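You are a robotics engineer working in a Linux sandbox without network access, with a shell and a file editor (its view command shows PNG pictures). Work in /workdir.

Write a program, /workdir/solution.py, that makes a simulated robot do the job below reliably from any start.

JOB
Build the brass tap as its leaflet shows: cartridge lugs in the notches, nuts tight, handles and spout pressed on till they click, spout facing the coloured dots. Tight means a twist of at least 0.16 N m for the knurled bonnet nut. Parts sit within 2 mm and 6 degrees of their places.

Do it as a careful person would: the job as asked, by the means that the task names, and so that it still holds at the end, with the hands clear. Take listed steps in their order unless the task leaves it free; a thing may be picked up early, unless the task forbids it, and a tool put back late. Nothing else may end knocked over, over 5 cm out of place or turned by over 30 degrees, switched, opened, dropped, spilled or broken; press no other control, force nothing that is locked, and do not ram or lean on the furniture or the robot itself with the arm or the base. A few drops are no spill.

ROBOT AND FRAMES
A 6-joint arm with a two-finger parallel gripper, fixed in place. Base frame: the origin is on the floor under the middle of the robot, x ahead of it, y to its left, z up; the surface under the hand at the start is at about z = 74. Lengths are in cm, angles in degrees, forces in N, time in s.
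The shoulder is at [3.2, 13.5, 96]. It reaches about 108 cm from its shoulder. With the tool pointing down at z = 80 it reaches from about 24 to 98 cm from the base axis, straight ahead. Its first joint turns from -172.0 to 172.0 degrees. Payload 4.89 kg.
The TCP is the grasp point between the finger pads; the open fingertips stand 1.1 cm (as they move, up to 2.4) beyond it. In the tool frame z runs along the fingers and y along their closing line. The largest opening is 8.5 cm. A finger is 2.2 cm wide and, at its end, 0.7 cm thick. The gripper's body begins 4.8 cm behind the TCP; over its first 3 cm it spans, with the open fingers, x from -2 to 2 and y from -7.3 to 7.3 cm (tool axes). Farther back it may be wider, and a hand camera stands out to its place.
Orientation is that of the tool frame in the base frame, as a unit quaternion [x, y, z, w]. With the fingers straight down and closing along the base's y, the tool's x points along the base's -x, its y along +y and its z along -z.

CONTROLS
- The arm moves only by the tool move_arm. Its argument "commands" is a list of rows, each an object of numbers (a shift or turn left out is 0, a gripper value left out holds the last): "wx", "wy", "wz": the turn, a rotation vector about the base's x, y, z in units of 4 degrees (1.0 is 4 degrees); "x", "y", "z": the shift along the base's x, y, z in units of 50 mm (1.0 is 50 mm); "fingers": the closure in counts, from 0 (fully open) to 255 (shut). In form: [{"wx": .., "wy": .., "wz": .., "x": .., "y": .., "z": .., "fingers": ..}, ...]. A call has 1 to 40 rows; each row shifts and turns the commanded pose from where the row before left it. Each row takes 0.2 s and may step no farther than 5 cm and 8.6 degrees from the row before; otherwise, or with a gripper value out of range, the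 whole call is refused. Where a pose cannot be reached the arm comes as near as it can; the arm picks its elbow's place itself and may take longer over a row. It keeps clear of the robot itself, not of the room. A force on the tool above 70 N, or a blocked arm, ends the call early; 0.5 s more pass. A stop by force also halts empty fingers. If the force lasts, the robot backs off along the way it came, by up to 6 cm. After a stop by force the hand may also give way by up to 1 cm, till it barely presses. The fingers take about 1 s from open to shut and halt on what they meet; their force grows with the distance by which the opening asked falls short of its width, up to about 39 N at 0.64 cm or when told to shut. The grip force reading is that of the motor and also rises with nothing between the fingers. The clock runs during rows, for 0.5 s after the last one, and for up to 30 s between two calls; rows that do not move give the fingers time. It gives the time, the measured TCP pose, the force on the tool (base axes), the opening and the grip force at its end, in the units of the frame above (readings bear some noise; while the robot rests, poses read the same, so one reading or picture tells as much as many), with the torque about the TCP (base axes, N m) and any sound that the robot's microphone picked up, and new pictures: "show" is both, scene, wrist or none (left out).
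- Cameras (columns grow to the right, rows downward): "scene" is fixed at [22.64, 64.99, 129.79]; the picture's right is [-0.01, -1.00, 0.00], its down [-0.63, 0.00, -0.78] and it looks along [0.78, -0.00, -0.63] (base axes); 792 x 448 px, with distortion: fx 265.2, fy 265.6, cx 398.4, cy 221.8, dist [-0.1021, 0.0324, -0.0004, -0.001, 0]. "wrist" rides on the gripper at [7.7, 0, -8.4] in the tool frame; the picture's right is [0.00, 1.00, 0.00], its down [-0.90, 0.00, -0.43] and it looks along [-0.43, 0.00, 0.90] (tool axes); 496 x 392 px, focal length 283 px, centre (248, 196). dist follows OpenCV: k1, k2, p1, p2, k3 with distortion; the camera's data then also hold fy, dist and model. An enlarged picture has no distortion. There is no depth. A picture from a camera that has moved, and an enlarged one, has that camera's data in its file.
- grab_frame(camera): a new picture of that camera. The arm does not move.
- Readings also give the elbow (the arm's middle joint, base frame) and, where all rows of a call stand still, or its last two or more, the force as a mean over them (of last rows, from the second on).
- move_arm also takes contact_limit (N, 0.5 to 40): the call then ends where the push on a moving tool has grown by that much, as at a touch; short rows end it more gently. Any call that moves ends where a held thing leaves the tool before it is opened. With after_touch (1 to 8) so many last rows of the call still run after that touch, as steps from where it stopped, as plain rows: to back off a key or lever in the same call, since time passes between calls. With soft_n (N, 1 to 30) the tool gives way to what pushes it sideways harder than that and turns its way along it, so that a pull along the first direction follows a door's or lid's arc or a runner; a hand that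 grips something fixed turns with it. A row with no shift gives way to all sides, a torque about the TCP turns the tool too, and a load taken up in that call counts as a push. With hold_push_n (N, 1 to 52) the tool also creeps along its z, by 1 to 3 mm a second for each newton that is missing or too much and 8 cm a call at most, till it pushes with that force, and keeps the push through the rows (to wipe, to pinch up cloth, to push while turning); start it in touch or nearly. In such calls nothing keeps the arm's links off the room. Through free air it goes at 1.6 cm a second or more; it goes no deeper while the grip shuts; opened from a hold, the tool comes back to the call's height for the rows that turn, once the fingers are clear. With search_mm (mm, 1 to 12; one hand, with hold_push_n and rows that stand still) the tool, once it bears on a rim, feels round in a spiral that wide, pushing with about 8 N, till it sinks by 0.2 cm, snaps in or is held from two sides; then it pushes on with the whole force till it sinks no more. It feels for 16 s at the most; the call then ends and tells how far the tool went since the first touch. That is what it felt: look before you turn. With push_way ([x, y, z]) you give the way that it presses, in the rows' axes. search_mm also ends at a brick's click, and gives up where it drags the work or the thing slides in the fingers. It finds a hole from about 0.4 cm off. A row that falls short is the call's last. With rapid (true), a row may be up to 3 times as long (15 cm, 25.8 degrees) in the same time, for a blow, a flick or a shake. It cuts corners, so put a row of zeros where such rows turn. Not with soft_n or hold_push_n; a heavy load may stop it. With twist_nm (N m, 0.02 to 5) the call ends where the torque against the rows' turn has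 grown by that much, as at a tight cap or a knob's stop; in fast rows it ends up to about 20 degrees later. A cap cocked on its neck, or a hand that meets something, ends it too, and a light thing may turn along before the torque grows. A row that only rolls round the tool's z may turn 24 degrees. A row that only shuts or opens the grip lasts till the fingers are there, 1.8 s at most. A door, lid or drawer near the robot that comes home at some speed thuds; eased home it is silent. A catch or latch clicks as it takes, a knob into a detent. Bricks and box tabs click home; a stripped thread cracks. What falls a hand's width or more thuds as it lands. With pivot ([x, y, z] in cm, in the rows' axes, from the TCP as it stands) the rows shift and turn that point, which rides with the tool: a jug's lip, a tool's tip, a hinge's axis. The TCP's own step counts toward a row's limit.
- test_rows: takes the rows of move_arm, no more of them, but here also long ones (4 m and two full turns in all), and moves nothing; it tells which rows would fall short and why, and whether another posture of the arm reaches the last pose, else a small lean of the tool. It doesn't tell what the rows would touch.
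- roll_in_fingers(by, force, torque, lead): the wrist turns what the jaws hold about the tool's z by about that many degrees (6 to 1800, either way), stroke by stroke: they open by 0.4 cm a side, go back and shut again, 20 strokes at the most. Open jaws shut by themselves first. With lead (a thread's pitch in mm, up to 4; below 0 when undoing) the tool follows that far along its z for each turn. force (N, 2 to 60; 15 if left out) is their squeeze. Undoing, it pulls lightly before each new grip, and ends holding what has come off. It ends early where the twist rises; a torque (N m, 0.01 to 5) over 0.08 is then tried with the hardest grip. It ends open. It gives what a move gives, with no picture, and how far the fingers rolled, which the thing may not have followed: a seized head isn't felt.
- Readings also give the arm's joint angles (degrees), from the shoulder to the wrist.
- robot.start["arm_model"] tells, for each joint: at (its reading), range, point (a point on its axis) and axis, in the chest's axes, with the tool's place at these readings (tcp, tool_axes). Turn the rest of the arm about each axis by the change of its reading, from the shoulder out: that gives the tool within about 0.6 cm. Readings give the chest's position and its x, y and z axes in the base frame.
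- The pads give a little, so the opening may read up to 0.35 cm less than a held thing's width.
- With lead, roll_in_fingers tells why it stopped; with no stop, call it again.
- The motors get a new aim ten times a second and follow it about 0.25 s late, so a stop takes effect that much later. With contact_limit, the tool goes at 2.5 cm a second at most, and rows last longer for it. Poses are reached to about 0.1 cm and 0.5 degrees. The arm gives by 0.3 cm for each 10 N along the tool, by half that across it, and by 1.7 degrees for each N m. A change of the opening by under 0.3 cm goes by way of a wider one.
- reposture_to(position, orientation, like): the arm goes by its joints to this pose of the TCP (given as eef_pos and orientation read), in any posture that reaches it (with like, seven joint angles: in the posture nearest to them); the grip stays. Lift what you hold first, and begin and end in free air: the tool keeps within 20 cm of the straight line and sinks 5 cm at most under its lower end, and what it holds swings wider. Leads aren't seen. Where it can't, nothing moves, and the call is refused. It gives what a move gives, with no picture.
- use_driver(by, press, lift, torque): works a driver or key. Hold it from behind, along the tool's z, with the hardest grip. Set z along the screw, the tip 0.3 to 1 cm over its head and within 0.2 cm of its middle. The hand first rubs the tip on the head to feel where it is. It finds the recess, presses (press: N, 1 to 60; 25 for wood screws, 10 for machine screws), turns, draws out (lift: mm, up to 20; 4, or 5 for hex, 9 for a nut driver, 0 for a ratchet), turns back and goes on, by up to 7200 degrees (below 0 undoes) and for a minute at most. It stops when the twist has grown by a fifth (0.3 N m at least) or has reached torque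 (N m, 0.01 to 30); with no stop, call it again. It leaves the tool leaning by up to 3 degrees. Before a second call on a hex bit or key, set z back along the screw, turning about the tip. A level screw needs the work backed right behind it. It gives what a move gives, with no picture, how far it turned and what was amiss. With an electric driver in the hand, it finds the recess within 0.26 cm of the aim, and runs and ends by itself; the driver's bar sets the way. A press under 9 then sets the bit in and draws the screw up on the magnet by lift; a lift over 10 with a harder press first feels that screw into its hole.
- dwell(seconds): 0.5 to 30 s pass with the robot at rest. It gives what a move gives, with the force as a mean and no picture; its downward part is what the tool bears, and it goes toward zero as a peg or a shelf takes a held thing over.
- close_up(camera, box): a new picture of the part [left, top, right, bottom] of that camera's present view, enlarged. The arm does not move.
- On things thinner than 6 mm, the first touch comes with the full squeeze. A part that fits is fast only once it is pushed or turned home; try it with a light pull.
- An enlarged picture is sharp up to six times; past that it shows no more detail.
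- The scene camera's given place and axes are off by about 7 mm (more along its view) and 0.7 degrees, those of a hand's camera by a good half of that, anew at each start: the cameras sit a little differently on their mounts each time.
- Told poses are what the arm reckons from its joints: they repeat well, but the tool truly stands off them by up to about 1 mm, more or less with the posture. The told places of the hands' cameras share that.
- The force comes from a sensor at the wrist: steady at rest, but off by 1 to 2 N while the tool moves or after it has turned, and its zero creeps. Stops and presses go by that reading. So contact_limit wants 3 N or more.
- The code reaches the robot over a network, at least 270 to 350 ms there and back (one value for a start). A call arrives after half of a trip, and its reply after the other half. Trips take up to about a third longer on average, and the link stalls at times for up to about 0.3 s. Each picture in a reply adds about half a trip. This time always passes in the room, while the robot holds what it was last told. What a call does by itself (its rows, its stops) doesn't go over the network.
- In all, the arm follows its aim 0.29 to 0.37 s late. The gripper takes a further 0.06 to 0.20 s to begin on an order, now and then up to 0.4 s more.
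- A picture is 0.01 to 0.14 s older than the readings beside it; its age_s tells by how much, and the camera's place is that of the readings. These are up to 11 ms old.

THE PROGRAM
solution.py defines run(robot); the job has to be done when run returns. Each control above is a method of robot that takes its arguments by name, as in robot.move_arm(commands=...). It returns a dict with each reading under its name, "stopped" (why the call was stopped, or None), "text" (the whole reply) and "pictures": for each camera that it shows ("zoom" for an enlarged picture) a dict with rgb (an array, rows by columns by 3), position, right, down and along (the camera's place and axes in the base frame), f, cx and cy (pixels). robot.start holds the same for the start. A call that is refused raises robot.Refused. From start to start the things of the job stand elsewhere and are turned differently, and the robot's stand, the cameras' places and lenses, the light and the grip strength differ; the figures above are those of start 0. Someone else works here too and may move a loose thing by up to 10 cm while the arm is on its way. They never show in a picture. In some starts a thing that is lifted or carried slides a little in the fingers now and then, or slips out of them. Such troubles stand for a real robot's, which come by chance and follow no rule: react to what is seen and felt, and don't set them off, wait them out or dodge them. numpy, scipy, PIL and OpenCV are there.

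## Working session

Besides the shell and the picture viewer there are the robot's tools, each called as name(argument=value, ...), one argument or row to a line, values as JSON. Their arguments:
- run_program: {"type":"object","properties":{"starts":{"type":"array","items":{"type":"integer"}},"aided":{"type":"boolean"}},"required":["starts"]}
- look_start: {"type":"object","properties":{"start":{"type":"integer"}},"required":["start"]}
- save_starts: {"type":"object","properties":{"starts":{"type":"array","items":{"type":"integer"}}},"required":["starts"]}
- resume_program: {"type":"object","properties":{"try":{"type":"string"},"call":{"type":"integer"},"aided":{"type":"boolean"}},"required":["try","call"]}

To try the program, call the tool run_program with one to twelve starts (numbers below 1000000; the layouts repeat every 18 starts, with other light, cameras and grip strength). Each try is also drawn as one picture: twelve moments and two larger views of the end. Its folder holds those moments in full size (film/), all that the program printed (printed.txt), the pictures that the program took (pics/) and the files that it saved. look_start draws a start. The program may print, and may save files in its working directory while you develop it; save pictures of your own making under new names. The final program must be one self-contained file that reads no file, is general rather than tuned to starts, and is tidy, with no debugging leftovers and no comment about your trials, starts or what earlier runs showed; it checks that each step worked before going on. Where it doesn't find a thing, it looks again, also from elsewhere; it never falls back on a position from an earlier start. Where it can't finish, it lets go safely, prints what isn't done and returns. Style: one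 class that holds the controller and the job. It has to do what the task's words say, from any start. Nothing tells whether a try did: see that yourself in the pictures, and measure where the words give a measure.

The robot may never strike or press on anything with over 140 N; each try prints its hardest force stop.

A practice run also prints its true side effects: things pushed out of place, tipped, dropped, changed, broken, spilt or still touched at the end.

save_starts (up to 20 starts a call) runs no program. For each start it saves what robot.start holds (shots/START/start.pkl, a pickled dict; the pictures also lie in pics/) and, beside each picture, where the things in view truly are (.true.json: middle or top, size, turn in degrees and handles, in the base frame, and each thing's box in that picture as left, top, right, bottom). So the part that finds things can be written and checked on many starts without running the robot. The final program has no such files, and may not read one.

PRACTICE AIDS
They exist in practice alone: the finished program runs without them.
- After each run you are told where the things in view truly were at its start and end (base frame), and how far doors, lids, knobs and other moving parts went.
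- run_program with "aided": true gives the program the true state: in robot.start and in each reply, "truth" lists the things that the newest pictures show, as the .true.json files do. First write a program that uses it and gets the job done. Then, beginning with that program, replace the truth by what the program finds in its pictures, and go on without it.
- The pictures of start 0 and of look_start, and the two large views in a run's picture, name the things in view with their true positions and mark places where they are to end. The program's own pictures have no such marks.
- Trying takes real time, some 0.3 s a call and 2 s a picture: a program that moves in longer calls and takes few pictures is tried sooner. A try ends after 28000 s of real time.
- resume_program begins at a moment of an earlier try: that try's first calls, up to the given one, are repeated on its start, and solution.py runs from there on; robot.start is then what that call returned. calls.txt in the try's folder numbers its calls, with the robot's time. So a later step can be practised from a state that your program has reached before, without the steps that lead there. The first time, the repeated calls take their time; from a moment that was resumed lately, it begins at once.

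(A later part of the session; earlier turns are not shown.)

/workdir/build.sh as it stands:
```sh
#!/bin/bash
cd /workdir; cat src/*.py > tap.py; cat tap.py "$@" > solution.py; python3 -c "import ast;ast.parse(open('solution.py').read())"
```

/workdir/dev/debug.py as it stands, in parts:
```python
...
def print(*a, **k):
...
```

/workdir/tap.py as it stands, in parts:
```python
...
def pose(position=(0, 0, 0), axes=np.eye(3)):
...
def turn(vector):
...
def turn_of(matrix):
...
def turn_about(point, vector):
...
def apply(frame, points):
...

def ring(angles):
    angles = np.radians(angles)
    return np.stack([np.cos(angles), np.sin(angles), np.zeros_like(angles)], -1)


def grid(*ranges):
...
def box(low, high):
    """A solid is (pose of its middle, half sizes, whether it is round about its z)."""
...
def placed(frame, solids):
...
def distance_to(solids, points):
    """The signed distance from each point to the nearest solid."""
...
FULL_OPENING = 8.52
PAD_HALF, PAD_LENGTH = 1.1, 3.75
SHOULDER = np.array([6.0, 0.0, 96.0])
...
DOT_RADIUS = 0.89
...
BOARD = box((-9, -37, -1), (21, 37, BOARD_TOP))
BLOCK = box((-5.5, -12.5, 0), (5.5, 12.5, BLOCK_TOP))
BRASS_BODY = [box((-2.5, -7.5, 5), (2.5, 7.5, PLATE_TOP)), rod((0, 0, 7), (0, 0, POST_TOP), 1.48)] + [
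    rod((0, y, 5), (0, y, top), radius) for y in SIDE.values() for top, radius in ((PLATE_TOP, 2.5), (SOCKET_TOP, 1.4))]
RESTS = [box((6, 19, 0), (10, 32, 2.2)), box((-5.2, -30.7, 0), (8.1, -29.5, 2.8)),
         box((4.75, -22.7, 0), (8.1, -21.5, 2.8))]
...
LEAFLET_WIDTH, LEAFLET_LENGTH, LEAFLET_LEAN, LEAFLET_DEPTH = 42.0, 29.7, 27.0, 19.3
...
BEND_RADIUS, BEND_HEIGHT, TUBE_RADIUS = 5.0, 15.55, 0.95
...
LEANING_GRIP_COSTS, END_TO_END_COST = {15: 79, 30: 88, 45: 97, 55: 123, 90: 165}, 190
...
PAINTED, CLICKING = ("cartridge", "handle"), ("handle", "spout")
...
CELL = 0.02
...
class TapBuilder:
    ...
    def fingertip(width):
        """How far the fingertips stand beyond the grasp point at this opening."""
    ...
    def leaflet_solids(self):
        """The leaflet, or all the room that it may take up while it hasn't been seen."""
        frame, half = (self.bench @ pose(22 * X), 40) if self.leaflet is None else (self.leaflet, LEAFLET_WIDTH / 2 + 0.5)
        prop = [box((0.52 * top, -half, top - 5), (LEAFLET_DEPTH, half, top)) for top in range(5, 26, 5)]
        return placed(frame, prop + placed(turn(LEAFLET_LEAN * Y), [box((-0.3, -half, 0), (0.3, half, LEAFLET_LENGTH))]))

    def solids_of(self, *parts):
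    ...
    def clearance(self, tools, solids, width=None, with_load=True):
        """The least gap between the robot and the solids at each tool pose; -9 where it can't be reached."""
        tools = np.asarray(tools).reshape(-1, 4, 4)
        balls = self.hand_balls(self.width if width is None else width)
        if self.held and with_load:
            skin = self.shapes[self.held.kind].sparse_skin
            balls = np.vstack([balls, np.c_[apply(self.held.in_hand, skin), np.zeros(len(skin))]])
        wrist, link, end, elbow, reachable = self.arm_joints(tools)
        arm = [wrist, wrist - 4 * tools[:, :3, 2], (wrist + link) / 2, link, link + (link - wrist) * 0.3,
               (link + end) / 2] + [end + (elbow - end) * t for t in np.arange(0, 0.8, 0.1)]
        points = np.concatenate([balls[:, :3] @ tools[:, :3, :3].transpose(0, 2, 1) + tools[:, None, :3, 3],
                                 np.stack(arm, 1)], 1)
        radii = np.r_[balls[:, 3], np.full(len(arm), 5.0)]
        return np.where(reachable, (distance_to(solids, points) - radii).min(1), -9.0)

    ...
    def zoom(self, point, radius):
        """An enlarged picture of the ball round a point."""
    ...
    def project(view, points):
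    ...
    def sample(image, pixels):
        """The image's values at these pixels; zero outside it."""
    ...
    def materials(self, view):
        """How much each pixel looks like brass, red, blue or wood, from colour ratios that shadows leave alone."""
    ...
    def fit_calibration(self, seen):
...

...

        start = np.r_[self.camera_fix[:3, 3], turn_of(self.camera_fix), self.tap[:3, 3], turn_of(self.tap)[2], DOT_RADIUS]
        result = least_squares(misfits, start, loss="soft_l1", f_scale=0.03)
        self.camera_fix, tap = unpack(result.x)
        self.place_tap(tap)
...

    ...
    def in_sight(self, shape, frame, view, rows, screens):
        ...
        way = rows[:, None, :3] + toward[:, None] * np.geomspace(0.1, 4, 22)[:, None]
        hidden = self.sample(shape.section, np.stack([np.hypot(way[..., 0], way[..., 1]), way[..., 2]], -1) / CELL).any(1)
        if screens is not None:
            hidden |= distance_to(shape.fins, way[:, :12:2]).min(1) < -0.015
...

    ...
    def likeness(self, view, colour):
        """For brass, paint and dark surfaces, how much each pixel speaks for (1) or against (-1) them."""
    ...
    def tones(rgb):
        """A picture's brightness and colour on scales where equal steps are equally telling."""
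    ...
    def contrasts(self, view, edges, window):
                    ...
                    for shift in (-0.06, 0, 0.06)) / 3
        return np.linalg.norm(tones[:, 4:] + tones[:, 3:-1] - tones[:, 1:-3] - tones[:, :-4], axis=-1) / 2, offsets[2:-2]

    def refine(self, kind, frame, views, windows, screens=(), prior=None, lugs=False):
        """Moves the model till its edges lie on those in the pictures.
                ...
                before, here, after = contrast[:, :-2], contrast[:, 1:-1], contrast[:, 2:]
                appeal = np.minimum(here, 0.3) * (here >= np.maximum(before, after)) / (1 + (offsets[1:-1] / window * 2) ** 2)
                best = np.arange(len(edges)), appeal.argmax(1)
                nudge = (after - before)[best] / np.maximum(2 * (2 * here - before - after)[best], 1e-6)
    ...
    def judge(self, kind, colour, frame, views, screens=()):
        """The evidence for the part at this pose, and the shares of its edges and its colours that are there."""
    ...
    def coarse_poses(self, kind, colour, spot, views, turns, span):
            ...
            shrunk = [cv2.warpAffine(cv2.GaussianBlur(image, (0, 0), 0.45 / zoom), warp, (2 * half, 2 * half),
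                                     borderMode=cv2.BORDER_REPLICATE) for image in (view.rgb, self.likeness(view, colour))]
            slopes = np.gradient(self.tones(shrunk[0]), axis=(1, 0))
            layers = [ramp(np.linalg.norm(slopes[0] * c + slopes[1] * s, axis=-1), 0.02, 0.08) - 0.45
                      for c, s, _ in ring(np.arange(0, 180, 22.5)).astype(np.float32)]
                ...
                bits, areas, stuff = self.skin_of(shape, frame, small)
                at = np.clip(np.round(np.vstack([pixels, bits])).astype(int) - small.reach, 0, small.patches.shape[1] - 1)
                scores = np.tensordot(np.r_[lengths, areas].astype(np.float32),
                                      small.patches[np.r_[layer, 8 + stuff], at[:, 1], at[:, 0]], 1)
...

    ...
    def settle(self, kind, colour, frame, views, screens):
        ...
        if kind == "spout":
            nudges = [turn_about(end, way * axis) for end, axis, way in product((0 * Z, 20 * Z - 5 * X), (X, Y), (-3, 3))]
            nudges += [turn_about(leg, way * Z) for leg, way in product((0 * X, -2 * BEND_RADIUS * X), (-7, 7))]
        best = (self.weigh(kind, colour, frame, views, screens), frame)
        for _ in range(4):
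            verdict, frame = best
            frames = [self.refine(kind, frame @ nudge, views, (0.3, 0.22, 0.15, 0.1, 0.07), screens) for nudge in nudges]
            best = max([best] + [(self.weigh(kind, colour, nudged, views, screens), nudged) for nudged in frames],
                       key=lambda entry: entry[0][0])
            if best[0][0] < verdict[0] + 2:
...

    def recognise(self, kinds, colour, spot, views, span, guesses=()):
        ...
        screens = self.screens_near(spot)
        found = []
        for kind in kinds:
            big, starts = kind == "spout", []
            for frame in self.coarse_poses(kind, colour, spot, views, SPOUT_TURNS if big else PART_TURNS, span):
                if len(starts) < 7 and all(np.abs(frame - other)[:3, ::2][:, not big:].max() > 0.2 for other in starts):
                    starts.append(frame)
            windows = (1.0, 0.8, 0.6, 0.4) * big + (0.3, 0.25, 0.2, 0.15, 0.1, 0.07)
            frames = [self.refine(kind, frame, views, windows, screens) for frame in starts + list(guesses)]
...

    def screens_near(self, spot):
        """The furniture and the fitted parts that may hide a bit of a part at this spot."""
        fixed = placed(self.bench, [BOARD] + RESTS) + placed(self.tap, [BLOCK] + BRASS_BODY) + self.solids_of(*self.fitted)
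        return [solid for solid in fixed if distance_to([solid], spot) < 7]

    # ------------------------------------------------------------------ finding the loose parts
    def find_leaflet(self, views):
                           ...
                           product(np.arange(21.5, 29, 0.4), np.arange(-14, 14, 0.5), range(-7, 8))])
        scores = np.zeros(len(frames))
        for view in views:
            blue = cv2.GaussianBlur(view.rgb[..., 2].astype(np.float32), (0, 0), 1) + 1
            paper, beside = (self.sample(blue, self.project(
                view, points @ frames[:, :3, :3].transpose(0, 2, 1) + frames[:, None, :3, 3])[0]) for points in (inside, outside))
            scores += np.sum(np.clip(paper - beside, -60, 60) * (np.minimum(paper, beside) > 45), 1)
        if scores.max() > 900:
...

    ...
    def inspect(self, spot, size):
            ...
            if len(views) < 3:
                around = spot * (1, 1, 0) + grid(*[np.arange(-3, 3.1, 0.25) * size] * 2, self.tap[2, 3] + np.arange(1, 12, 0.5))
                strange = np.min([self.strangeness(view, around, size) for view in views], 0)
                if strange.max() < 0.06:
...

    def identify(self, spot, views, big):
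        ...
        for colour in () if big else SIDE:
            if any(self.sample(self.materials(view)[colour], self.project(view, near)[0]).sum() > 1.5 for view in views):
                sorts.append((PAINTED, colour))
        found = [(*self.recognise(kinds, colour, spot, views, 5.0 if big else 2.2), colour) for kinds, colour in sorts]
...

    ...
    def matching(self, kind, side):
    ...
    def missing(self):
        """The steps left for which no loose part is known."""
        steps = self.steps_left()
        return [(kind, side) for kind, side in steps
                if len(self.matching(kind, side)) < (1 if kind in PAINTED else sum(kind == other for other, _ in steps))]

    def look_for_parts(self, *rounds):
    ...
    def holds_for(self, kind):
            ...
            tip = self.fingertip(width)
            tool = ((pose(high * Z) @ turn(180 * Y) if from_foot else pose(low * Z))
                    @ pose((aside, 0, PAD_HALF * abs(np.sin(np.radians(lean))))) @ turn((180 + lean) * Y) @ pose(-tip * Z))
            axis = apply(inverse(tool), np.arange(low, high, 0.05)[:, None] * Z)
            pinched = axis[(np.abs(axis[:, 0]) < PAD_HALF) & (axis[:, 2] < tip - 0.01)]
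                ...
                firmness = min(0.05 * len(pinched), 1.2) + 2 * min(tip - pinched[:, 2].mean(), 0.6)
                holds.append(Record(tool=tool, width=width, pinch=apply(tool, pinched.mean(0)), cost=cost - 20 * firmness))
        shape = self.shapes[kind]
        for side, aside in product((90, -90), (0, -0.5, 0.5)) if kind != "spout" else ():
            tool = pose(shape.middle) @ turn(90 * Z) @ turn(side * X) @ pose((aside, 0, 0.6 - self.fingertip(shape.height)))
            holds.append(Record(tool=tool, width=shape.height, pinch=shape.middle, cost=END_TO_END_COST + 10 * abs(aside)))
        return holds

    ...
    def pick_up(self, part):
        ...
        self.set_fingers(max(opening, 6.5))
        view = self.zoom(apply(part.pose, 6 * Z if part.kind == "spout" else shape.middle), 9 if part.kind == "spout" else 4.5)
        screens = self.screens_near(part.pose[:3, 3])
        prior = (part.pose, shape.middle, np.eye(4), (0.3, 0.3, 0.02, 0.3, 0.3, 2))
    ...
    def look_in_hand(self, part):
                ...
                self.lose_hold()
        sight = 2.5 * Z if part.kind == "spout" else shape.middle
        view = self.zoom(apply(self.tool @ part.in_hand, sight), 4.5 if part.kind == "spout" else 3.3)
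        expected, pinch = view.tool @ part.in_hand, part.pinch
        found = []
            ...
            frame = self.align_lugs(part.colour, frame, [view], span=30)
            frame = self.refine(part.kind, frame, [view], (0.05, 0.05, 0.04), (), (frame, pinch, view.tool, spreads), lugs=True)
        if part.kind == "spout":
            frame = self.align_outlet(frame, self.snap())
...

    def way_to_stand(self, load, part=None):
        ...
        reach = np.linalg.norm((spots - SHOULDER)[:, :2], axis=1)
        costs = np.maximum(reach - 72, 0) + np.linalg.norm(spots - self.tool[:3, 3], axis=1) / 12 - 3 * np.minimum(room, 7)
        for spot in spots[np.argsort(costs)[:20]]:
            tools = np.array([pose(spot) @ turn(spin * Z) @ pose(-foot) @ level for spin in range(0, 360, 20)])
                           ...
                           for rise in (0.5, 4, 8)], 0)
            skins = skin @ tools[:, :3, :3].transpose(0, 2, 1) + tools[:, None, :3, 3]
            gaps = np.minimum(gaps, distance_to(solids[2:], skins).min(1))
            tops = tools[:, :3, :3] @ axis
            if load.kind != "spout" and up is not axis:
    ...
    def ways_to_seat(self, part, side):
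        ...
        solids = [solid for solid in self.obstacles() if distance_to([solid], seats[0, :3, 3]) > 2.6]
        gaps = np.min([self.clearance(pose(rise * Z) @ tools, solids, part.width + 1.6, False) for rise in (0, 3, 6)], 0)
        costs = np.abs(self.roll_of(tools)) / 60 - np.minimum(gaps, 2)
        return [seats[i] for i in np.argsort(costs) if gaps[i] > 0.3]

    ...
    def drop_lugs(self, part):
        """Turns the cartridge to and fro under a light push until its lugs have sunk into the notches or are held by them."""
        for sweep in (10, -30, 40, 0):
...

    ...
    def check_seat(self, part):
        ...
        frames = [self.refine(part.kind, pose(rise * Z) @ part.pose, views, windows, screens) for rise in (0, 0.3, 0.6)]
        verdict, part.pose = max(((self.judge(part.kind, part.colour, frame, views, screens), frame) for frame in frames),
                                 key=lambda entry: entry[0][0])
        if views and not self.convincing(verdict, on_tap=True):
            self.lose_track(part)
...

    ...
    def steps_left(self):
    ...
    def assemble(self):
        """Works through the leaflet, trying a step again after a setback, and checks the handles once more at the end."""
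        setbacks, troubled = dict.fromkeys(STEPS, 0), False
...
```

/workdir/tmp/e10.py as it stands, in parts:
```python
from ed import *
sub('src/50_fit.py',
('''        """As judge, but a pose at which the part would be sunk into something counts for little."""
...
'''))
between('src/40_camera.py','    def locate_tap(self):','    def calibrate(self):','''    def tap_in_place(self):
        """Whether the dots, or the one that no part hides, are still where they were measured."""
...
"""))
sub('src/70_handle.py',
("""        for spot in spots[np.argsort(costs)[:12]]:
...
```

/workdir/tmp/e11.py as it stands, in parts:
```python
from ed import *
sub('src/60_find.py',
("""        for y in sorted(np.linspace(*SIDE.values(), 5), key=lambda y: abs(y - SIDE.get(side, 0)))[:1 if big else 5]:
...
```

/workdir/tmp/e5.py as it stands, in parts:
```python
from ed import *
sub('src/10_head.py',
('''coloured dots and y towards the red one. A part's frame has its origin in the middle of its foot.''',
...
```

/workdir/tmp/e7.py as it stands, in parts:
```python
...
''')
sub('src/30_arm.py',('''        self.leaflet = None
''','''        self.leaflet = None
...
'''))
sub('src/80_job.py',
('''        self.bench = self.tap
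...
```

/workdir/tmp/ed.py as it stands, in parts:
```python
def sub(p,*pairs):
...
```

```bash
cd /workdir/tmp && cat > e12.py <<'EOF'
from ed import *
sub('src/30_arm.py',
("""        frame, half = (self.bench @ pose(22 * X), 40) if self.leaflet is None else (self.leaflet, LEAFLET_WIDTH / 2 + 0.5)
""","""        seen = self.leaflet is not None
        frame, half = (self.leaflet, LEAFLET_WIDTH / 2 + 0.5) if seen else (self.bench @ pose(22 * X), 40)
"""),
("""        return placed(frame, prop + placed(turn(LEAFLET_LEAN * Y), [box((-0.3, -half, 0), (0.3, half, LEAFLET_LENGTH))]))
""","""        sheet = placed(turn(LEAFLET_LEAN * Y), [box((-0.3, -half, 0), (0.3, half, LEAFLET_LENGTH))])
        return placed(frame, prop + sheet)
"""))
sub('src/40_camera.py',
("""        start = np.r_[self.camera_fix[:3, 3], turn_of(self.camera_fix), self.tap[:3, 3], turn_of(self.tap)[2], DOT_RADIUS]
""","""        start = np.r_[self.camera_fix[:3, 3], turn_of(self.camera_fix),
                      self.tap[:3, 3], turn_of(self.tap)[2], DOT_RADIUS]
"""))
sub('src/50_fit.py',
("""        hidden = self.sample(shape.section, np.stack([np.hypot(way[..., 0], way[..., 1]), way[..., 2]], -1) / CELL).any(1)
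""","""        cells = np.stack([np.hypot(way[..., 0], way[..., 1]), way[..., 2]], -1) / CELL
        hidden = self.sample(shape.section, cells).any(1)
"""),
("""        return np.linalg.norm(tones[:, 4:] + tones[:, 3:-1] - tones[:, 1:-3] - tones[:, :-4], axis=-1) / 2, offsets[2:-2]
""","""        jumps = tones[:, 4:] + tones[:, 3:-1] - tones[:, 1:-3] - tones[:, :-4]
        return np.linalg.norm(jumps, axis=-1) / 2, offsets[2:-2]
"""),
("""                appeal = np.minimum(here, 0.3) * (here >= np.maximum(before, after)) / (1 + (offsets[1:-1] / window * 2) ** 2)
""","""                peaks = np.minimum(here, 0.3) * (here >= np.maximum(before, after))
                appeal = peaks / (1 + (offsets[1:-1] / window * 2) ** 2)
"""),
("""                                     borderMode=cv2.BORDER_REPLICATE) for image in (view.rgb, self.likeness(view, colour))]
""","""                                     borderMode=cv2.BORDER_REPLICATE)
                      for image in (view.rgb, self.likeness(view, colour))]
"""),
("""                at = np.clip(np.round(np.vstack([pixels, bits])).astype(int) - small.reach, 0, small.patches.shape[1] - 1)
""","""                at = np.round(np.vstack([pixels, bits])).astype(int) - small.reach
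                at = np.clip(at, 0, small.patches.shape[1] - 1)
"""),
("""            nudges = [turn_about(end, way * axis) for end, axis, way in product((0 * Z, 20 * Z - 5 * X), (X, Y), (-3, 3))]
            nudges += [turn_about(leg, way * Z) for leg, way in product((0 * X, -2 * BEND_RADIUS * X), (-7, 7))]
""","""            ends, legs = (0 * Z, 20 * Z - BEND_RADIUS * X), (0 * X, -2 * BEND_RADIUS * X)
            nudges = [turn_about(end, way * axis) for end, axis, way in product(ends, (X, Y), (-3, 3))]
            nudges += [turn_about(leg, way * Z) for leg, way in product(legs, (-7, 7))]
"""),
("""            frames = [self.refine(kind, frame @ nudge, views, (0.3, 0.22, 0.15, 0.1, 0.07), screens) for nudge in nudges]
""","""            frames = [self.refine(kind, frame @ nudge, views, (0.3, 0.22, 0.15, 0.1, 0.07), screens)
                      for nudge in nudges]
"""),
("""        fixed = placed(self.bench, [BOARD] + RESTS) + placed(self.tap, [BLOCK] + BRASS_BODY) + self.solids_of(*self.fitted)
        return [solid for solid in fixed if distance_to([solid], spot) < 7]
""","""        fixed = placed(self.bench, [BOARD] + RESTS) + placed(self.tap, [BLOCK] + BRASS_BODY)
        return [solid for solid in fixed + self.solids_of(*self.fitted) if distance_to([solid], spot) < 7]
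"""))
sub('src/60_find.py',
("""        scores = np.zeros(len(frames))
""","""        probes = [points @ frames[:, :3, :3].transpose(0, 2, 1) + frames[:, None, :3, 3] for points in (inside, outside)]
        scores = np.zeros(len(frames))
""".replace("points @ frames[:, :3, :3].transpose(0, 2, 1) + frames[:, None, :3, 3]","apply_each(frames, points)")),
("""            paper, beside = (self.sample(blue, self.project(
                view, points @ frames[:, :3, :3].transpose(0, 2, 1) + frames[:, None, :3, 3])[0]) for points in (inside, outside))
""","""            paper, beside = (self.sample(blue, self.project(view, points)[0]) for points in probes)
"""),
("""                around = spot * (1, 1, 0) + grid(*[np.arange(-3, 3.1, 0.25) * size] * 2, self.tap[2, 3] + np.arange(1, 12, 0.5))
""","""                across = np.arange(-3, 3.1, 0.25) * size
                around = spot * (1, 1, 0) + grid(across, across, self.tap[2, 3] + np.arange(1, 12, 0.5))
"""),
("""            if any(self.sample(self.materials(view)[colour], self.project(view, near)[0]).sum() > 1.5 for view in views):
""","""            painted = [self.sample(self.materials(view)[colour], self.project(view, near)[0]).sum() for view in views]
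            if max(painted) > 1.5:
"""),
("""        steps = self.steps_left()
        return [(kind, side) for kind, side in steps
                if len(self.matching(kind, side)) < (1 if kind in PAINTED else sum(kind == other for other, _ in steps))]
""","""        kinds = [kind for kind, _ in self.steps_left()]
        return [(kind, side) for kind, side in self.steps_left()
                if len(self.matching(kind, side)) < (1 if kind in PAINTED else kinds.count(kind))]
"""))
sub('src/10_head.py',
("""def ring(angles):""","""def apply_each(frames, points):
    return points @ frames[:, :3, :3].transpose(0, 2, 1) + frames[:, None, :3, 3]


def ring(angles):"""))
sub('src/30_arm.py',
("""        points = np.concatenate([balls[:, :3] @ tools[:, :3, :3].transpose(0, 2, 1) + tools[:, None, :3, 3],
                                 np.stack(arm, 1)], 1)
""","""        points = np.concatenate([apply_each(tools, balls[:, :3]), np.stack(arm, 1)], 1)
"""))
sub('src/70_handle.py',
("""            tool = ((pose(high * Z) @ turn(180 * Y) if from_foot else pose(low * Z))
                    @ pose((aside, 0, PAD_HALF * abs(np.sin(np.radians(lean))))) @ turn((180 + lean) * Y) @ pose(-tip * Z))
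""","""            depth = pose(high * Z) @ turn(180 * Y) if from_foot else pose(low * Z)
            fingertips = depth @ pose((aside, 0, PAD_HALF * abs(np.sin(np.radians(lean)))))
            tool = fingertips @ turn((180 + lean) * Y) @ pose(-tip * Z)
"""),
("""                holds.append(Record(tool=tool, width=width, pinch=apply(tool, pinched.mean(0)), cost=cost - 20 * firmness))
""","""                pinch = apply(tool, pinched.mean(0))
                holds.append(Record(tool=tool, width=width, pinch=pinch, cost=cost - 20 * firmness))
"""),
("""            tool = pose(shape.middle) @ turn(90 * Z) @ turn(side * X) @ pose((aside, 0, 0.6 - self.fingertip(shape.height)))
            holds.append(Record(tool=tool, width=shape.height, pinch=shape.middle, cost=END_TO_END_COST + 10 * abs(aside)))
""","""            width, cost = shape.height, END_TO_END_COST + 10 * abs(aside)
            tool = pose(shape.middle) @ turn(90 * Z) @ turn(side * X) @ pose((aside, 0, 0.6 - self.fingertip(width)))
            holds.append(Record(tool=tool, width=width, pinch=shape.middle, cost=cost))
"""),
("""        view = self.zoom(apply(part.pose, 6 * Z if part.kind == "spout" else shape.middle), 9 if part.kind == "spout" else 4.5)
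""","""        sight, radius = (6 * Z, 9) if part.kind == "spout" else (shape.middle, 4.5)
        view = self.zoom(apply(part.pose, sight), radius)
"""),
("""        sight = 2.5 * Z if part.kind == "spout" else shape.middle
        view = self.zoom(apply(self.tool @ part.in_hand, sight), 4.5 if part.kind == "spout" else 3.3)
""","""        sight, radius = (2.5 * Z, 4.5) if part.kind == "spout" else (shape.middle, 3.3)
        view = self.zoom(apply(self.tool @ part.in_hand, sight), radius)
"""),
("""        found = []
        for shifts, pitches, spreads in (([(0, 0, 0)], [0], (0.3, 0.1, 0.06, 1, 2, 6)),
                                         (grid((-0.5, 0, 0.5), (0,), (-0.5, 0, 0.5, 1)), (-12, 0, 12), (1, 0.1, 1, 1.5, 10, 6))):
            for shift, pitch in product(shifts, pitches):
                frame = pose(view.tool[:3, :3] @ shift) @ turn_about(apply(expected, pinch), pitch * view.tool[:3, 1]) @ expected
                frame = self.refine(part.kind, frame, [view], (0.35, 0.25, 0.15, 0.1, 0.07, 0.05), (), (expected, pinch, view.tool, spreads))
""","""        as_gripped = [(0, 0, 0)], [0], (0.3, 0.1, 0.06, 1, 2, 6)
        slid = grid((-0.5, 0, 0.5), (0,), (-0.5, 0, 0.5, 1)), (-12, 0, 12), (1, 0.1, 1, 1.5, 10, 6)
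        found = []
        for shifts, pitches, spreads in (as_gripped, slid):
            prior = (expected, pinch, view.tool, spreads)
            for shift, pitch in product(shifts, pitches):
                frame = turn_about(apply(expected, pinch), pitch * view.tool[:3, 1]) @ expected
                frame = pose(view.tool[:3, :3] @ shift) @ frame
                frame = self.refine(part.kind, frame, [view], (0.35, 0.25, 0.15, 0.1, 0.07, 0.05), prior=prior)
"""),
("""            frame = self.refine(part.kind, frame, [view], (0.05, 0.05, 0.04), (), (frame, pinch, view.tool, spreads), lugs=True)
""","""            prior = (frame, pinch, view.tool, spreads)
            frame = self.refine(part.kind, frame, [view], (0.05, 0.05, 0.04), prior=prior, lugs=True)
"""),
("""        costs = np.maximum(reach - 72, 0) + np.linalg.norm(spots - self.tool[:3, 3], axis=1) / 12 - 3 * np.minimum(room, 7)
""","""        trip = np.linalg.norm(spots - self.tool[:3, 3], axis=1)
        costs = np.maximum(reach - 72, 0) + trip / 12 - 3 * np.minimum(room, 7)
"""),
("""            skins = skin @ tools[:, :3, :3].transpose(0, 2, 1) + tools[:, None, :3, 3]
            gaps = np.minimum(gaps, distance_to(solids[2:], skins).min(1))
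""","""            gaps = np.minimum(gaps, distance_to(solids[2:], apply_each(tools, skin)).min(1))
"""))
sub('src/80_job.py',
("""        gaps = np.min([self.clearance(pose(rise * Z) @ tools, solids, part.width + 1.6, False) for rise in (0, 3, 6)], 0)
""","""        gaps = np.min([self.clearance(pose(rise * Z) @ tools, solids, part.width + 1.6, with_load=False)
                       for rise in (0, 3, 6)], 0)
"""),
("""Turns the cartridge to and fro under a light push until its lugs have sunk into the notches or are held by them.""",
 """Turns the cartridge to and fro under a light push until its lugs sink into the notches or catch in them."""),
("""        verdict, part.pose = max(((self.judge(part.kind, part.colour, frame, views, screens), frame) for frame in frames),
                                 key=lambda entry: entry[0][0])
""","""        found = [(self.judge(part.kind, part.colour, frame, views, screens), frame) for frame in frames]
        verdict, part.pose = max(found, key=lambda entry: entry[0][0])
"""),
("""Works through the leaflet, trying a step again after a setback, and checks the handles once more at the end.""",
 """Works through the leaflet, trying a step again after a setback, and rechecks the handles at the end."""))
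EOF
python3 e12.py; cd ..; ./build.sh dev/debug.py; awk 'length>120{print FILENAME":"FNR": "$0}' src/*.py; export OMP_NUM_THREADS=1 OPENBLAS_NUM_THREADS=1; python3 tmp/c12.py | head -3; cd tmp; python3 t9.py 22 26 31; python3 - <<'EOF'
import ast,re
src=open('/workdir/tap.py').read(); t=ast.parse(src)
names=[n.name for n in ast.walk(t) if isinstance(n,ast.FunctionDef)]+[x.id for n in t.body if isinstance(n,ast.Assign) for x in ast.walk(n.targets[0]) if isinstance(x,ast.Name)]
print('unused:',[n for n in names if len(re.findall(r'\b%s\b'%n,src))<2])
EOF
```

```text
IDENT [1.3, -14.6, 5.0] 2 ('spout', None, 89.5) [181.42   0.9    0.53] [14.88 -5.15  2.91] [-0.585 -0.808 -0.062] [ 0.68 -0.45 -0.58]
  last look [59.05  0.77  0.72] 0.35
  joint [238.56   0.88   0.56] [14.74 -5.1   2.98] [-0.587 -0.807 -0.061] [ 0.68 -0.45 -0.58]
22 | cartridge STAGE lean90 tilt15 roll-62 open0.8 gap0.77 noseat | nut  lean0 tilt20 roll-1 open2.0 gap1.05  | handle STAGE lean45 tilt46 roll39 open2.0 gap1.02  4s
26 | handle STAGE lean130 tilt41 roll-75 open2.0 gap1.11 noseat 6s
31 | cartridge STAGE lean45 tilt45 roll21 open2.0 gap0.73  5s
unused: ['run', '__init__', 'PAD_LENGTH']
```

```bash
cd /workdir && sed -i 's/^PAD_HALF, PAD_LENGTH = 1.1, 3.75/PAD_HALF = 1.1/' src/10_head.py && ./build.sh dev/debug.py && grep -c PAD_LENGTH tap.py
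```

```text
0
```

run_program(
  starts=[108,109,110,111,112,113,114,115,116,117,118,119],
)

```text
start 108: the program ran to its end; ended at 1177 s after 504 calls; force stops 0; side effects: none; picture: runs/030_start108/film.png
truly, at the start (base frame, cm): red valve cartridge middle [49.0, 54.8, 78.0], turned -127.0 degrees; blue valve cartridge middle [51.1, 71.1, 76.8], turned -45.0 degrees; spout collar middle [59.7, 13.2, 75.8], turned -143.0 degrees; knurled bonnet nut middle [65.4, 40.5, 76.0], turned 85.0 degrees; red tap handle middle [34.1, 44.8, 76.7], turned -134.0 degrees; knurled bonnet nut middle [46.7, 59.7, 76.0], turned 119.0 degrees; blue tap handle middle [54.7, 50.5, 76.7], turned -112.0 degrees; brass spout middle [77.2, 12.9, 77.3], turned 144.0 degrees; tap body middle [56.9, 30.7, 79.7], turned -45.0 degrees; grey parts board middle [61.1, 34.9, 75.2], turned -45.0 degrees
truly, at the end (base frame, cm): spout collar middle [56.9, 30.7, 82.1], turned -176.0 degrees; knurled bonnet nut middle [62.2, 25.4, 83.4], turned 2.0 degrees; red tap handle middle [51.5, 36.1, 86.0], turned -151.0 degrees; knurled bonnet nut middle [51.5, 36.0, 83.4], turned 92.0 degrees; blue tap handle middle [62.2, 25.4, 86.0], turned -129.0 degrees; brass spout middle [53.5, 27.4, 92.3], turned -45.0 degrees; tap body middle [56.8, 30.7, 79.7], turned -45.0 degrees
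Setback: the cartridge left the fingers.
Setback: the nut is no longer where it was seen.
Setback: the nut left the fingers.
Setback: the nut left the fingers.
Setback: there is no place to put the nut down.
Setback: the collar left the fingers.
Setback: the spout is no longer where it was seen.
The tap is built.

start 109: the program ran to its end; ended at 709 s after 292 calls; force stops 0; side effects: none; picture: runs/030_start109/film.png
truly, at the start (base frame, cm): red valve cartridge middle [70.7, 18.6, 78.0], turned -142.0 degrees; blue valve cartridge middle [59.8, 44.1, 78.0], turned 123.0 degrees; spout collar middle [71.3, 5.5, 76.2], turned 178.0 degrees; knurled bonnet nut middle [77.8, 31.2, 76.0], turned -132.0 degrees; red tap handle middle [58.3, 32.7, 76.7], turned -99.0 degrees; knurled bonnet nut middle [72.0, 23.9, 76.0], turned 95.0 degrees; blue tap handle middle [76.4, 17.8, 76.7], turned -148.0 degrees; brass spout middle [63.7, -10.4, 77.3], turned 99.0 degrees; tap body middle [61.9, 16.5, 79.7], turned -90.0 degrees; grey parts board middle [67.9, 16.5, 75.2], turned -90.0 degrees
truly, at the end (base frame, cm): spout collar middle [61.9, 16.5, 82.1], turned -149.0 degrees; knurled bonnet nut middle [61.9, 9.0, 83.4], turned -142.0 degrees; red tap handle middle [61.9, 24.0, 86.0], turned -167.0 degrees; knurled bonnet nut middle [61.9, 24.0, 83.4], turned 96.0 degrees; blue tap handle middle [61.9, 9.1, 86.0], turned -151.0 degrees; brass spout middle [57.2, 16.5, 92.3], turned -90.0 degrees; tap body middle [61.9, 16.5, 79.7], turned -90.0 degrees
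The tap is built.

start 110: the program ran to its end; ended at 869 s after 371 calls; force stops 0; side effects: none; picture: runs/030_start110/film.png
truly, at the start (base frame, cm): red valve cartridge middle [69.6, 36.3, 78.0], turned 140.0 degrees; blue valve cartridge middle [90.1, 37.4, 76.8], turned 168.0 degrees; spout collar middle [90.1, -19.5, 75.6], turned 164.0 degrees; knurled bonnet nut middle [76.7, 7.7, 76.0], turned 171.0 degrees; red tap handle middle [84.6, 26.2, 76.7], turned -56.0 degrees; knurled bonnet nut middle [85.3, 47.1, 76.0], turned 57.0 degrees; blue tap handle middle [65.0, 29.1, 76.7], turned -40.0 degrees; brass spout middle [68.7, -15.5, 77.3], turned 100.0 degrees
truly, at the end (base frame, cm): spout collar middle [66.9, 11.5, 82.1], turned -134.0 degrees; knurled bonnet nut middle [66.9, 19.0, 83.4], turned 165.0 degrees; red tap handle middle [67.0, 19.0, 86.0], turned -65.0 degrees; knurled bonnet nut middle [66.9, 4.0, 83.4], turned 27.0 degrees; blue tap handle middle [66.9, 4.0, 86.0], turned -89.0 degrees; brass spout middle [62.2, 11.5, 92.3], turned -90.0 degrees; tap body middle [66.9, 11.5, 79.7], turned -90.0 degrees
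The tap is built.

start 111: the program ran to its end; ended at 912 s after 360 calls; force stops 0; side effects: none; picture: runs/030_start111/film.png
truly, at the start (base frame, cm): red valve cartridge middle [46.4, 22.6, 76.8], turned -56.0 degrees; blue valve cartridge middle [52.5, 46.9, 78.0], turned 166.0 degrees; spout collar middle [74.5, -9.9, 76.2], turned -29.0 degrees; knurled bonnet nut middle [68.2, 3.9, 76.0], turned -130.0 degrees; red tap handle middle [68.7, 21.0, 76.7], turned 115.0 degrees; knurled bonnet nut middle [71.7, 33.6, 76.0], turned 145.0 degrees; blue tap handle middle [82.8, 43.9, 75.5], turned -117.0 degrees; brass spout middle [58.7, -15.5, 77.3], turned 100.0 degrees; tap body middle [56.9, 11.5, 79.7], turned -90.0 degrees
truly, at the end (base frame, cm): spout collar middle [57.0, 11.5, 82.1], turned -59.0 degrees; knurled bonnet nut middle [56.9, 19.0, 83.4], turned -136.0 degrees; red tap handle middle [56.9, 19.0, 86.0], turned 115.0 degrees; blue tap handle middle [56.9, 4.0, 86.0], turned -147.0 degrees; brass spout middle [52.2, 11.5, 92.3], turned -90.0 degrees; tap body middle [56.9, 11.5, 79.7], turned -90.0 degrees
Setback: the cartridge left the fingers.
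Setback: the fingers did not close on the nut as planned.
Setback: the nut left the fingers.
The tap is built.

start 112: the program ran to its end; ended at 908 s after 368 calls; force stops 0; side effects: none; picture: runs/030_start112/film.png
truly, at the start (base frame, cm): red valve cartridge middle [79.7, 18.7, 78.0], turned 145.0 degrees; blue valve cartridge middle [81.9, 58.2, 75.0], turned -177.0 degrees; spout collar middle [80.2, 6.8, 76.2], turned 137.0 degrees; knurled bonnet nut middle [51.1, 23.4, 75.4], turned -110.0 degrees; red tap handle middle [73.4, 15.0, 76.7], turned 31.0 degrees; knurled bonnet nut middle [71.6, 33.2, 76.0], turned -120.0 degrees; blue tap handle middle [49.6, 37.3, 75.8], turned -101.0 degrees; brass spout middle [63.7, -10.4, 77.3], turned 100.0 degrees; tap body middle [61.9, 16.5, 79.7], turned -90.0 degrees; grey parts board middle [67.9, 16.5, 75.2], turned -90.0 degrees
truly, at the end (base frame, cm): spout collar middle [62.0, 16.6, 82.1], turned -177.0 degrees; knurled bonnet nut middle [61.9, 9.0, 83.4], turned -134.0 degrees; red tap handle middle [61.9, 24.1, 86.0], turned 37.0 degrees; knurled bonnet nut middle [61.9, 24.0, 83.4], turned -42.0 degrees; blue tap handle middle [61.9, 9.1, 86.0], turned -21.0 degrees; brass spout middle [57.2, 16.5, 92.3], turned -89.0 degrees; tap body middle [61.9, 16.5, 79.7], turned -90.0 degrees
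The tap is built.

start 113: the program ran to its end; ended at 707 s after 287 calls; force stops 0; side effects: none; picture: runs/030_start113/film.png
truly, at the start (base frame, cm): red valve cartridge middle [86.1, 38.8, 76.8], turned -98.0 degrees; blue valve cartridge middle [81.7, 13.4, 78.0], turned -143.0 degrees; spout collar middle [77.7, -6.4, 76.2], turned -69.0 degrees; knurled bonnet nut middle [57.0, 34.9, 76.0], turned 99.0 degrees; red tap handle middle [63.3, 33.9, 76.7], turned -27.0 degrees; knurled bonnet nut middle [76.3, 19.3, 76.0], turned -112.0 degrees; blue tap handle middle [79.6, 42.4, 76.7], turned 33.0 degrees; brass spout middle [63.7, -15.5, 77.3], turned 100.0 degrees; tap body middle [61.9, 11.5, 79.7], turned -90.0 degrees
truly, at the end (base frame, cm): spout collar middle [61.9, 11.5, 82.1], turned -102.0 degrees; knurled bonnet nut middle [61.9, 4.0, 83.4], turned 72.0 degrees; red tap handle middle [61.9, 19.0, 86.0], turned -46.0 degrees; knurled bonnet nut middle [61.9, 19.0, 83.4], turned -102.0 degrees; blue tap handle middle [61.9, 4.0, 86.0], turned 2.0 degrees; brass spout middle [57.2, 11.4, 92.3], turned -89.0 degrees; tap body middle [61.9, 11.5, 79.7], turned -90.0 degrees
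The tap is built.

start 114: the program ran to its end; ended at 841 s after 344 calls; force stops 0; side effects: none; picture: runs/030_start114/film.png
truly, at the start (base frame, cm): red valve cartridge middle [74.2, 40.4, 78.0], turned -88.0 degrees; blue valve cartridge middle [76.7, 16.4, 78.0], turned -83.0 degrees; spout collar middle [77.4, -24.0, 76.2], turned 41.0 degrees; knurled bonnet nut middle [70.7, 21.7, 76.0], turned 4.0 degrees; red tap handle middle [76.7, 45.8, 76.7], turned 36.0 degrees; knurled bonnet nut middle [86.7, 37.5, 74.8], turned -135.0 degrees; blue tap handle middle [58.3, 46.0, 76.7], turned 93.0 degrees; brass spout middle [63.7, -15.5, 77.3], turned 99.0 degrees
truly, at the end (base frame, cm): spout collar middle [62.0, 11.5, 82.1], turned 116.0 degrees; knurled bonnet nut middle [61.9, 4.0, 83.4], turned 13.0 degrees; red tap handle middle [61.9, 19.0, 86.0], turned 6.0 degrees; knurled bonnet nut middle [61.9, 19.0, 83.4], turned -138.0 degrees; blue tap handle middle [61.9, 4.0, 86.0], turned 48.0 degrees; brass spout middle [57.2, 11.4, 92.3], turned -89.0 degrees; tap body middle [61.9, 11.5, 79.7], turned -90.0 degrees
Setback: the cartridge left the fingers.
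The tap is built.

start 115: the program ran to its end; ended at 726 s after 288 calls; force stops 0; side effects: none; picture: runs/030_start115/film.png
truly, at the start (base frame, cm): red valve cartridge middle [48.4, 44.9, 78.0], turned 62.0 degrees; blue valve cartridge middle [46.3, 30.7, 76.8], turned -39.0 degrees; spout collar middle [71.4, 22.9, 76.2], turned 42.0 degrees; knurled bonnet nut middle [47.1, 37.0, 75.6], turned -125.0 degrees; red tap handle middle [62.4, 33.5, 76.7], turned -22.0 degrees; knurled bonnet nut middle [57.0, 50.2, 76.0], turned 175.0 degrees; blue tap handle middle [70.5, 16.6, 76.7], turned -94.0 degrees; brass spout middle [58.7, -10.4, 77.3], turned 99.0 degrees; tap body middle [56.9, 16.5, 79.7], turned -90.0 degrees; grey parts board middle [62.9, 16.5, 75.2], turned -90.0 degrees
truly, at the end (base frame, cm): spout collar middle [56.9, 16.5, 82.1], turned 81.0 degrees; knurled bonnet nut middle [56.9, 9.0, 83.4], turned -144.0 degrees; red tap handle middle [56.9, 24.0, 86.0], turned -44.0 degrees; knurled bonnet nut middle [56.9, 24.0, 83.4], turned 162.0 degrees; blue tap handle middle [56.9, 9.0, 86.0], turned -137.0 degrees; brass spout middle [52.1, 16.5, 92.3], turned -89.0 degrees; tap body middle [56.9, 16.5, 79.7], turned -90.0 degrees
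The tap is built.

start 116: the program ran to its end; ended at 905 s after 367 calls; force stops 0; side effects: none; picture: runs/030_start116/film.png
truly, at the start (base frame, cm): red valve cartridge middle [76.2, 19.8, 78.0], turned -138.0 degrees; blue valve cartridge middle [73.2, 38.6, 78.0], turned 155.0 degrees; spout collar middle [74.9, 8.8, 76.2], turned -112.0 degrees; knurled bonnet nut middle [76.9, 32.5, 76.0], turned -84.0 degrees; red tap handle middle [81.2, 62.2, 75.8], turned 10.0 degrees; knurled bonnet nut middle [63.9, 56.1, 76.0], turned -58.0 degrees; blue tap handle middle [53.8, 53.0, 76.7], turned 20.0 degrees; brass spout middle [63.7, -5.4, 77.3], turned 99.0 degrees
truly, at the end (base frame, cm): spout collar middle [62.0, 21.5, 82.1], turned -64.0 degrees; knurled bonnet nut middle [61.9, 14.0, 83.4], turned -83.0 degrees; red tap handle middle [61.9, 29.1, 86.0], turned -35.0 degrees; knurled bonnet nut middle [61.9, 29.0, 83.4], turned -76.0 degrees; blue tap handle middle [61.9, 14.1, 86.0], turned -12.0 degrees; brass spout middle [57.2, 21.4, 92.3], turned -88.0 degrees; tap body middle [61.9, 21.5, 79.7], turned -90.0 degrees
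Setback: the fingers did not close on the nut as planned.
The tap is built.

start 117: the program ran to its end; ended at 731 s after 290 calls; force stops 0; side effects: none; picture: runs/030_start117/film.png
truly, at the start (base frame, cm): red valve cartridge middle [82.4, 21.5, 78.0], turned 76.0 degrees; blue valve cartridge middle [60.2, 31.3, 78.0], turned -74.0 degrees; spout collar middle [83.9, -22.3, 76.2], turned 48.0 degrees; knurled bonnet nut middle [84.7, 26.7, 76.0], turned -65.0 degrees; red tap handle middle [68.2, 27.6, 76.7], turned 31.0 degrees; knurled bonnet nut middle [60.2, 41.2, 76.0], turned -59.0 degrees; blue tap handle middle [82.7, 12.4, 76.7], turned -33.0 degrees; brass spout middle [68.7, -20.4, 77.3], turned 99.0 degrees; tap body middle [66.9, 6.5, 79.7], turned -90.0 degrees; grey parts board middle [72.9, 6.5, 75.2], turned -90.0 degrees
truly, at the end (base frame, cm): spout collar middle [66.9, 6.5, 82.1], turned 22.0 degrees; knurled bonnet nut middle [66.9, 14.0, 83.4], turned -79.0 degrees; red tap handle middle [66.9, 14.0, 86.0], turned 22.0 degrees; knurled bonnet nut middle [66.9, -1.0, 83.4], turned -102.0 degrees; blue tap handle middle [66.9, -0.9, 86.0], turned -45.0 degrees; brass spout middle [62.1, 6.5, 92.3], turned -89.0 degrees; tap body middle [66.9, 6.5, 79.7], turned -90.0 degrees
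The tap is built.

start 118: the program ran to its end; ended at 792 s after 314 calls; force stops 0; side effects: none; picture: runs/030_start118/film.png
truly, at the start (base frame, cm): red valve cartridge middle [83.6, 32.9, 78.0], turned -53.0 degrees; blue valve cartridge middle [94.2, 48.7, 76.8], turned -56.0 degrees; spout collar middle [86.8, -12.3, 76.2], turned 63.0 degrees; knurled bonnet nut middle [61.1, 26.5, 75.4], turned -126.0 degrees; red tap handle middle [87.9, 23.7, 76.7], turned 119.0 degrees; knurled bonnet nut middle [85.9, 42.7, 76.0], turned -56.0 degrees; blue tap handle middle [81.4, 14.4, 76.7], turned 144.0 degrees; brass spout middle [73.7, -5.5, 77.3], turned 100.0 degrees
truly, at the end (base frame, cm): spout collar middle [72.0, 21.5, 82.1], turned 129.0 degrees; knurled bonnet nut middle [71.9, 14.0, 83.4], turned -133.0 degrees; red tap handle middle [71.9, 29.1, 86.0], turned 126.0 degrees; knurled bonnet nut middle [71.9, 29.0, 83.4], turned -52.0 degrees; blue tap handle middle [72.0, 14.0, 86.0], turned 165.0 degrees; brass spout middle [67.2, 21.5, 92.3], turned -90.0 degrees; tap body middle [71.9, 21.5, 79.7], turned -90.0 degrees
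The tap is built.

start 119: the program ran to its end; ended at 805 s after 312 calls; force stops 0; side effects: none; picture: runs/030_start119/film.png
truly, at the start (base frame, cm): red valve cartridge middle [85.8, 25.6, 78.0], turned -163.0 degrees; blue valve cartridge middle [86.6, 31.1, 78.0], turned -142.0 degrees; spout collar middle [88.1, 5.6, 76.2], turned -158.0 degrees; knurled bonnet nut middle [75.2, 41.6, 76.0], turned -39.0 degrees; red tap handle middle [90.9, 56.9, 76.7], turned 27.0 degrees; knurled bonnet nut middle [84.0, 43.8, 76.0], turned 50.0 degrees; blue tap handle middle [63.1, 51.8, 76.7], turned 29.0 degrees; brass spout middle [73.7, -5.4, 77.3], turned 100.0 degrees; tap body middle [71.9, 21.5, 79.7], turned -90.0 degrees; grey parts board middle [77.9, 21.5, 75.2], turned -90.0 degrees
truly, at the end (base frame, cm): spout collar middle [72.0, 21.6, 82.1], turned -94.0 degrees; knurled bonnet nut middle [71.9, 29.0, 83.4], turned -40.0 degrees; red tap handle middle [71.9, 29.1, 86.0], turned 10.0 degrees; knurled bonnet nut middle [71.9, 14.0, 83.4], turned 44.0 degrees; blue tap handle middle [71.9, 14.1, 86.0], turned 12.0 degrees; brass spout middle [67.2, 21.5, 92.3], turned -90.0 degrees; tap body middle [71.9, 21.5, 79.7], turned -90.0 degrees
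The tap is built.
```

```bash
cd /workdir && python3 tmp/sum.py 030 && grep -h '^SEAT nut' runs/030_start111/log.txt && grep -v '^  ' runs/030_start108/log.txt | sed -n '/FIT_PART nut red/,/FIT_PART handle red/p' | cut -c1-150 | grep -v '^STATE\|^LET_GO\|^INSPECT'
```

```text
030_start108 504 calls; seat worst 0.11 cm 1.0 deg edge 0.87: sur |cartr |cartb THUD@101 <the cartridge left the fingers.> |cartb sur |nutr <the nut is no longer where it was seen.> |nutr THUD@163 <the nut left the fingers.> |nutr sur |nutb put <the nut left the fingers.> |nutb sur put <there is no place to put the nut down.> put |nutb put s |handr |handb s |collm <the collar left the fingers.> |collm sur |spoum <the spout is no longer where it was seen.> |spoum sur yaw0.0 <The tap is built.>
030_start109 292 calls; seat worst 0.13 cm 0.8 deg edge 0.84: sur |cartr |cartb s |nutr |nutb |handr |handb |collm |spoum yaw-0.1 <The tap is built.>
030_start110 371 calls; seat worst 0.06 cm 0.5 deg edge 0.83: sur |cartr |cartb put |nutr |nutb put |handr |handb |collm put |spoum yaw0.2 <The tap is built.>
030_start111 360 calls; seat worst 0.07 cm 0.7 deg edge 0.86: sur |cartr |cartb THUD@102 <the cartridge left the fingers.> |cartb sur s |nutr <the fingers did not close on the nut as planned.> |nutr sur |nutb <the nut left the fingers.> |nutb sur s |handr |handb |collm |spoum yaw-0.3 <The tap is built.>
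030_start112 368 calls; seat worst 0.15 cm 0.8 deg edge 0.80: sur |cartr |cartb put put s |nutr |nutb s |handr |handb put |collm |spoum s yaw0.5 <The tap is built.>
030_start113 287 calls; seat worst 0.12 cm 0.9 deg edge 0.86: sur |cartr |cartb |nutr |nutb |handr |handb |collm |spoum s yaw1.1 <The tap is built.>
030_start114 344 calls; seat worst 0.08 cm 0.7 deg edge 0.82: sur |cartr <the cartridge left the fingers.> |cartr loo sur id? |cartb |nutr |nutb |handr |handb |collm |spoum yaw0.6 <The tap is built.>
030_start115 288 calls; seat worst 0.12 cm 0.9 deg edge 0.76: sur |cartr |cartb |nutr |nutb |handr |handb |collm |spoum s yaw0.9 <The tap is built.>
030_start116 367 calls; seat worst 0.22 cm 0.8 deg edge 0.83: sur |cartr |cartb s |nutr s |nutb <the fingers did not close on the nut as planned.> |nutb sur s |handr put put |handb |collm |spoum s yaw1.5 <The tap is built.>
030_start117 290 calls; seat worst 0.13 cm 0.9 deg edge 0.86: sur |cartr |cartb |nutr |nutb |handr |handb |collm |spoum s yaw0.3 <The tap is built.>
030_start118 314 calls; seat worst 0.13 cm 0.7 deg edge 0.79: sur |cartr |cartb put s |nutr |nutb |handr |handb |collm |spoum yaw0.3 <The tap is built.>
030_start119 312 calls; seat worst 0.12 cm 0.8 deg edge 0.87: sur |cartr |cartb s |nutr |nutb |handr put |handb |collm |spoum yaw0.2 <The tap is built.>
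SEAT nut [-0.05, 0.01, 0.04] tilt 0.3 yaw 0.0 2 [52.81, 0.9, 0.98] None
SEAT nut [-0.06, -0.02, 0.02] tilt 0.7 yaw -0.0 2 [48.13, 0.9, 0.93] None
FIT_PART nut red
PICK_UP nut
PRINT Setback: the nut is no longer where it was seen.
RECOVER
FIT_PART nut red
PICK_UP nut
HAND nut True [24.96, 0.83, 0.77] shift [-0.02, -0.0, 0.02] turn [0.1, 0.1, -0.0] vs truth None
LOWER_ONTO_TAP nut red
PRINT Setback: the nut left the fingers.
RECOVER
FIT_PART nut red
SURVEY [array([12.83598864,  0.80219535])]
IDENT [11.8, -1.8, 2.0] 2 ('nut', None, 178.6)
IDENT [11.8, -1.8, 2.0] 3 ('nut', None, 178.8)
ADD nut None [11.5, -1.6, 2.7] 179.0
PICK_UP nut
HAND nut True [25.95, 0.84, 0.8] shift [-0.04, 0.01, 0.0] turn [-0.2, 0.1, -0.0] vs truth None
LOWER_ONTO_TAP nut red
HAND nut True [27.36, 0.88, 0.77] shift [0.0, -0.0, 0.0] turn [-0.0, 0.1, -0.0] vs truth None
LEVEL 9.03 off [-0.01, 7.46]
SCREW_DOWN nut
ADD nut None [-0.0, 7.5, 9.0] 0.0
CHECK_SEAT nut
SEAT nut [0.02, -0.01, -0.05] tilt 0.2 yaw -0.0 2 [54.76, 0.95, 0.97] None
FIT_PART nut blue
PICK_UP nut
HAND nut True [27.75, 0.81, 0.99] shift [0.06, 0.02, -0.02] turn [0.0, 1.0, 1.3] vs truth None
PUT_DOWN nut
ADD nut None [-1.4, 33.7, 2.9] 90.0
IDENT [-1.5, 32.6, 3.0] 2 ('nut', None, 89.4)
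IDENT [-1.5, 32.6, 3.0] 3 ('nut', None, 90.9)
ADD nut None [-2.0, 33.4, 3.0] 91.0
PICK_UP nut
PRINT Setback: the nut left the fingers.
RECOVER
FIT_PART nut blue
SURVEY [array([-1.64415669, 32.68049799])]
IDENT [-0.4, 30.4, 2.5] 2 ('nut', None, 177.7)
IDENT [-0.4, 30.4, 2.5] 3 ('nut', None, 178.8)
ADD nut None [-0.2, 30.2, 2.7] 179.0
PICK_UP nut
HAND nut True [24.17, 0.74, 0.96] shift [-0.07, 0.02, -0.1] turn [0.1, 4.7, 0.7] vs truth None
PUT_DOWN nut
PRINT Setback: there is no place to put the nut down.
RECOVER
HAND nut True [24.18, 0.73, 0.96] shift [0.01, 0.01, -0.0] turn [0.0, -0.1, 0.6] vs truth None
PUT_DOWN nut
ADD nut None [-1.4, 33.7, 2.9] 90.0
IDENT [-0.7, 33.0, 3.0] 2 ('nut', None, 90.8)
IDENT [-0.7, 33.0, 3.0] 3 ('nut', None, 90.2)
ADD nut None [-1.1, 33.7, 2.9] 90.0
FIT_PART nut blue
PICK_UP nut
HAND nut True [17.2, 0.92, 0.69] shift [0.04, 0.0, -0.01] turn [-0.0, 0.5, 0.2] vs truth None
PUT_DOWN nut
ADD nut None [-1.1, 32.9, 1.2] 0.0
IDENT [-1.3, 32.7, 2.0] 2 ('nut', None, 0.0)
IDENT [-1.3, 32.7, 2.0] 3 ('nut', None, 0.0)
ADD nut None [-1.1, 33.0, 1.2] 0.0
PICK_UP nut
HAND nut True [27.35, 0.9, 0.73] shift [0.01, 0.0, 0.02] turn [-0.2, 0.3, 0.0] vs truth None
LOWER_ONTO_TAP nut blue
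HAND nut True [28.04, 0.89, 0.81] shift [-0.0, 0.0, 0.01] turn [-0.1, 0.1, 0.0] vs truth None
LEVEL 9.0 off [-0.06, -7.51]
SCREW_DOWN nut
ADD nut None [-0.1, -7.5, 9.0] 0.0
CHECK_SEAT nut
SEAT nut [-0.09, -0.07, -0.06] tilt 0.6 yaw -0.0 2 [51.83, 0.89, 0.98] None
FIT_PART handle red
```

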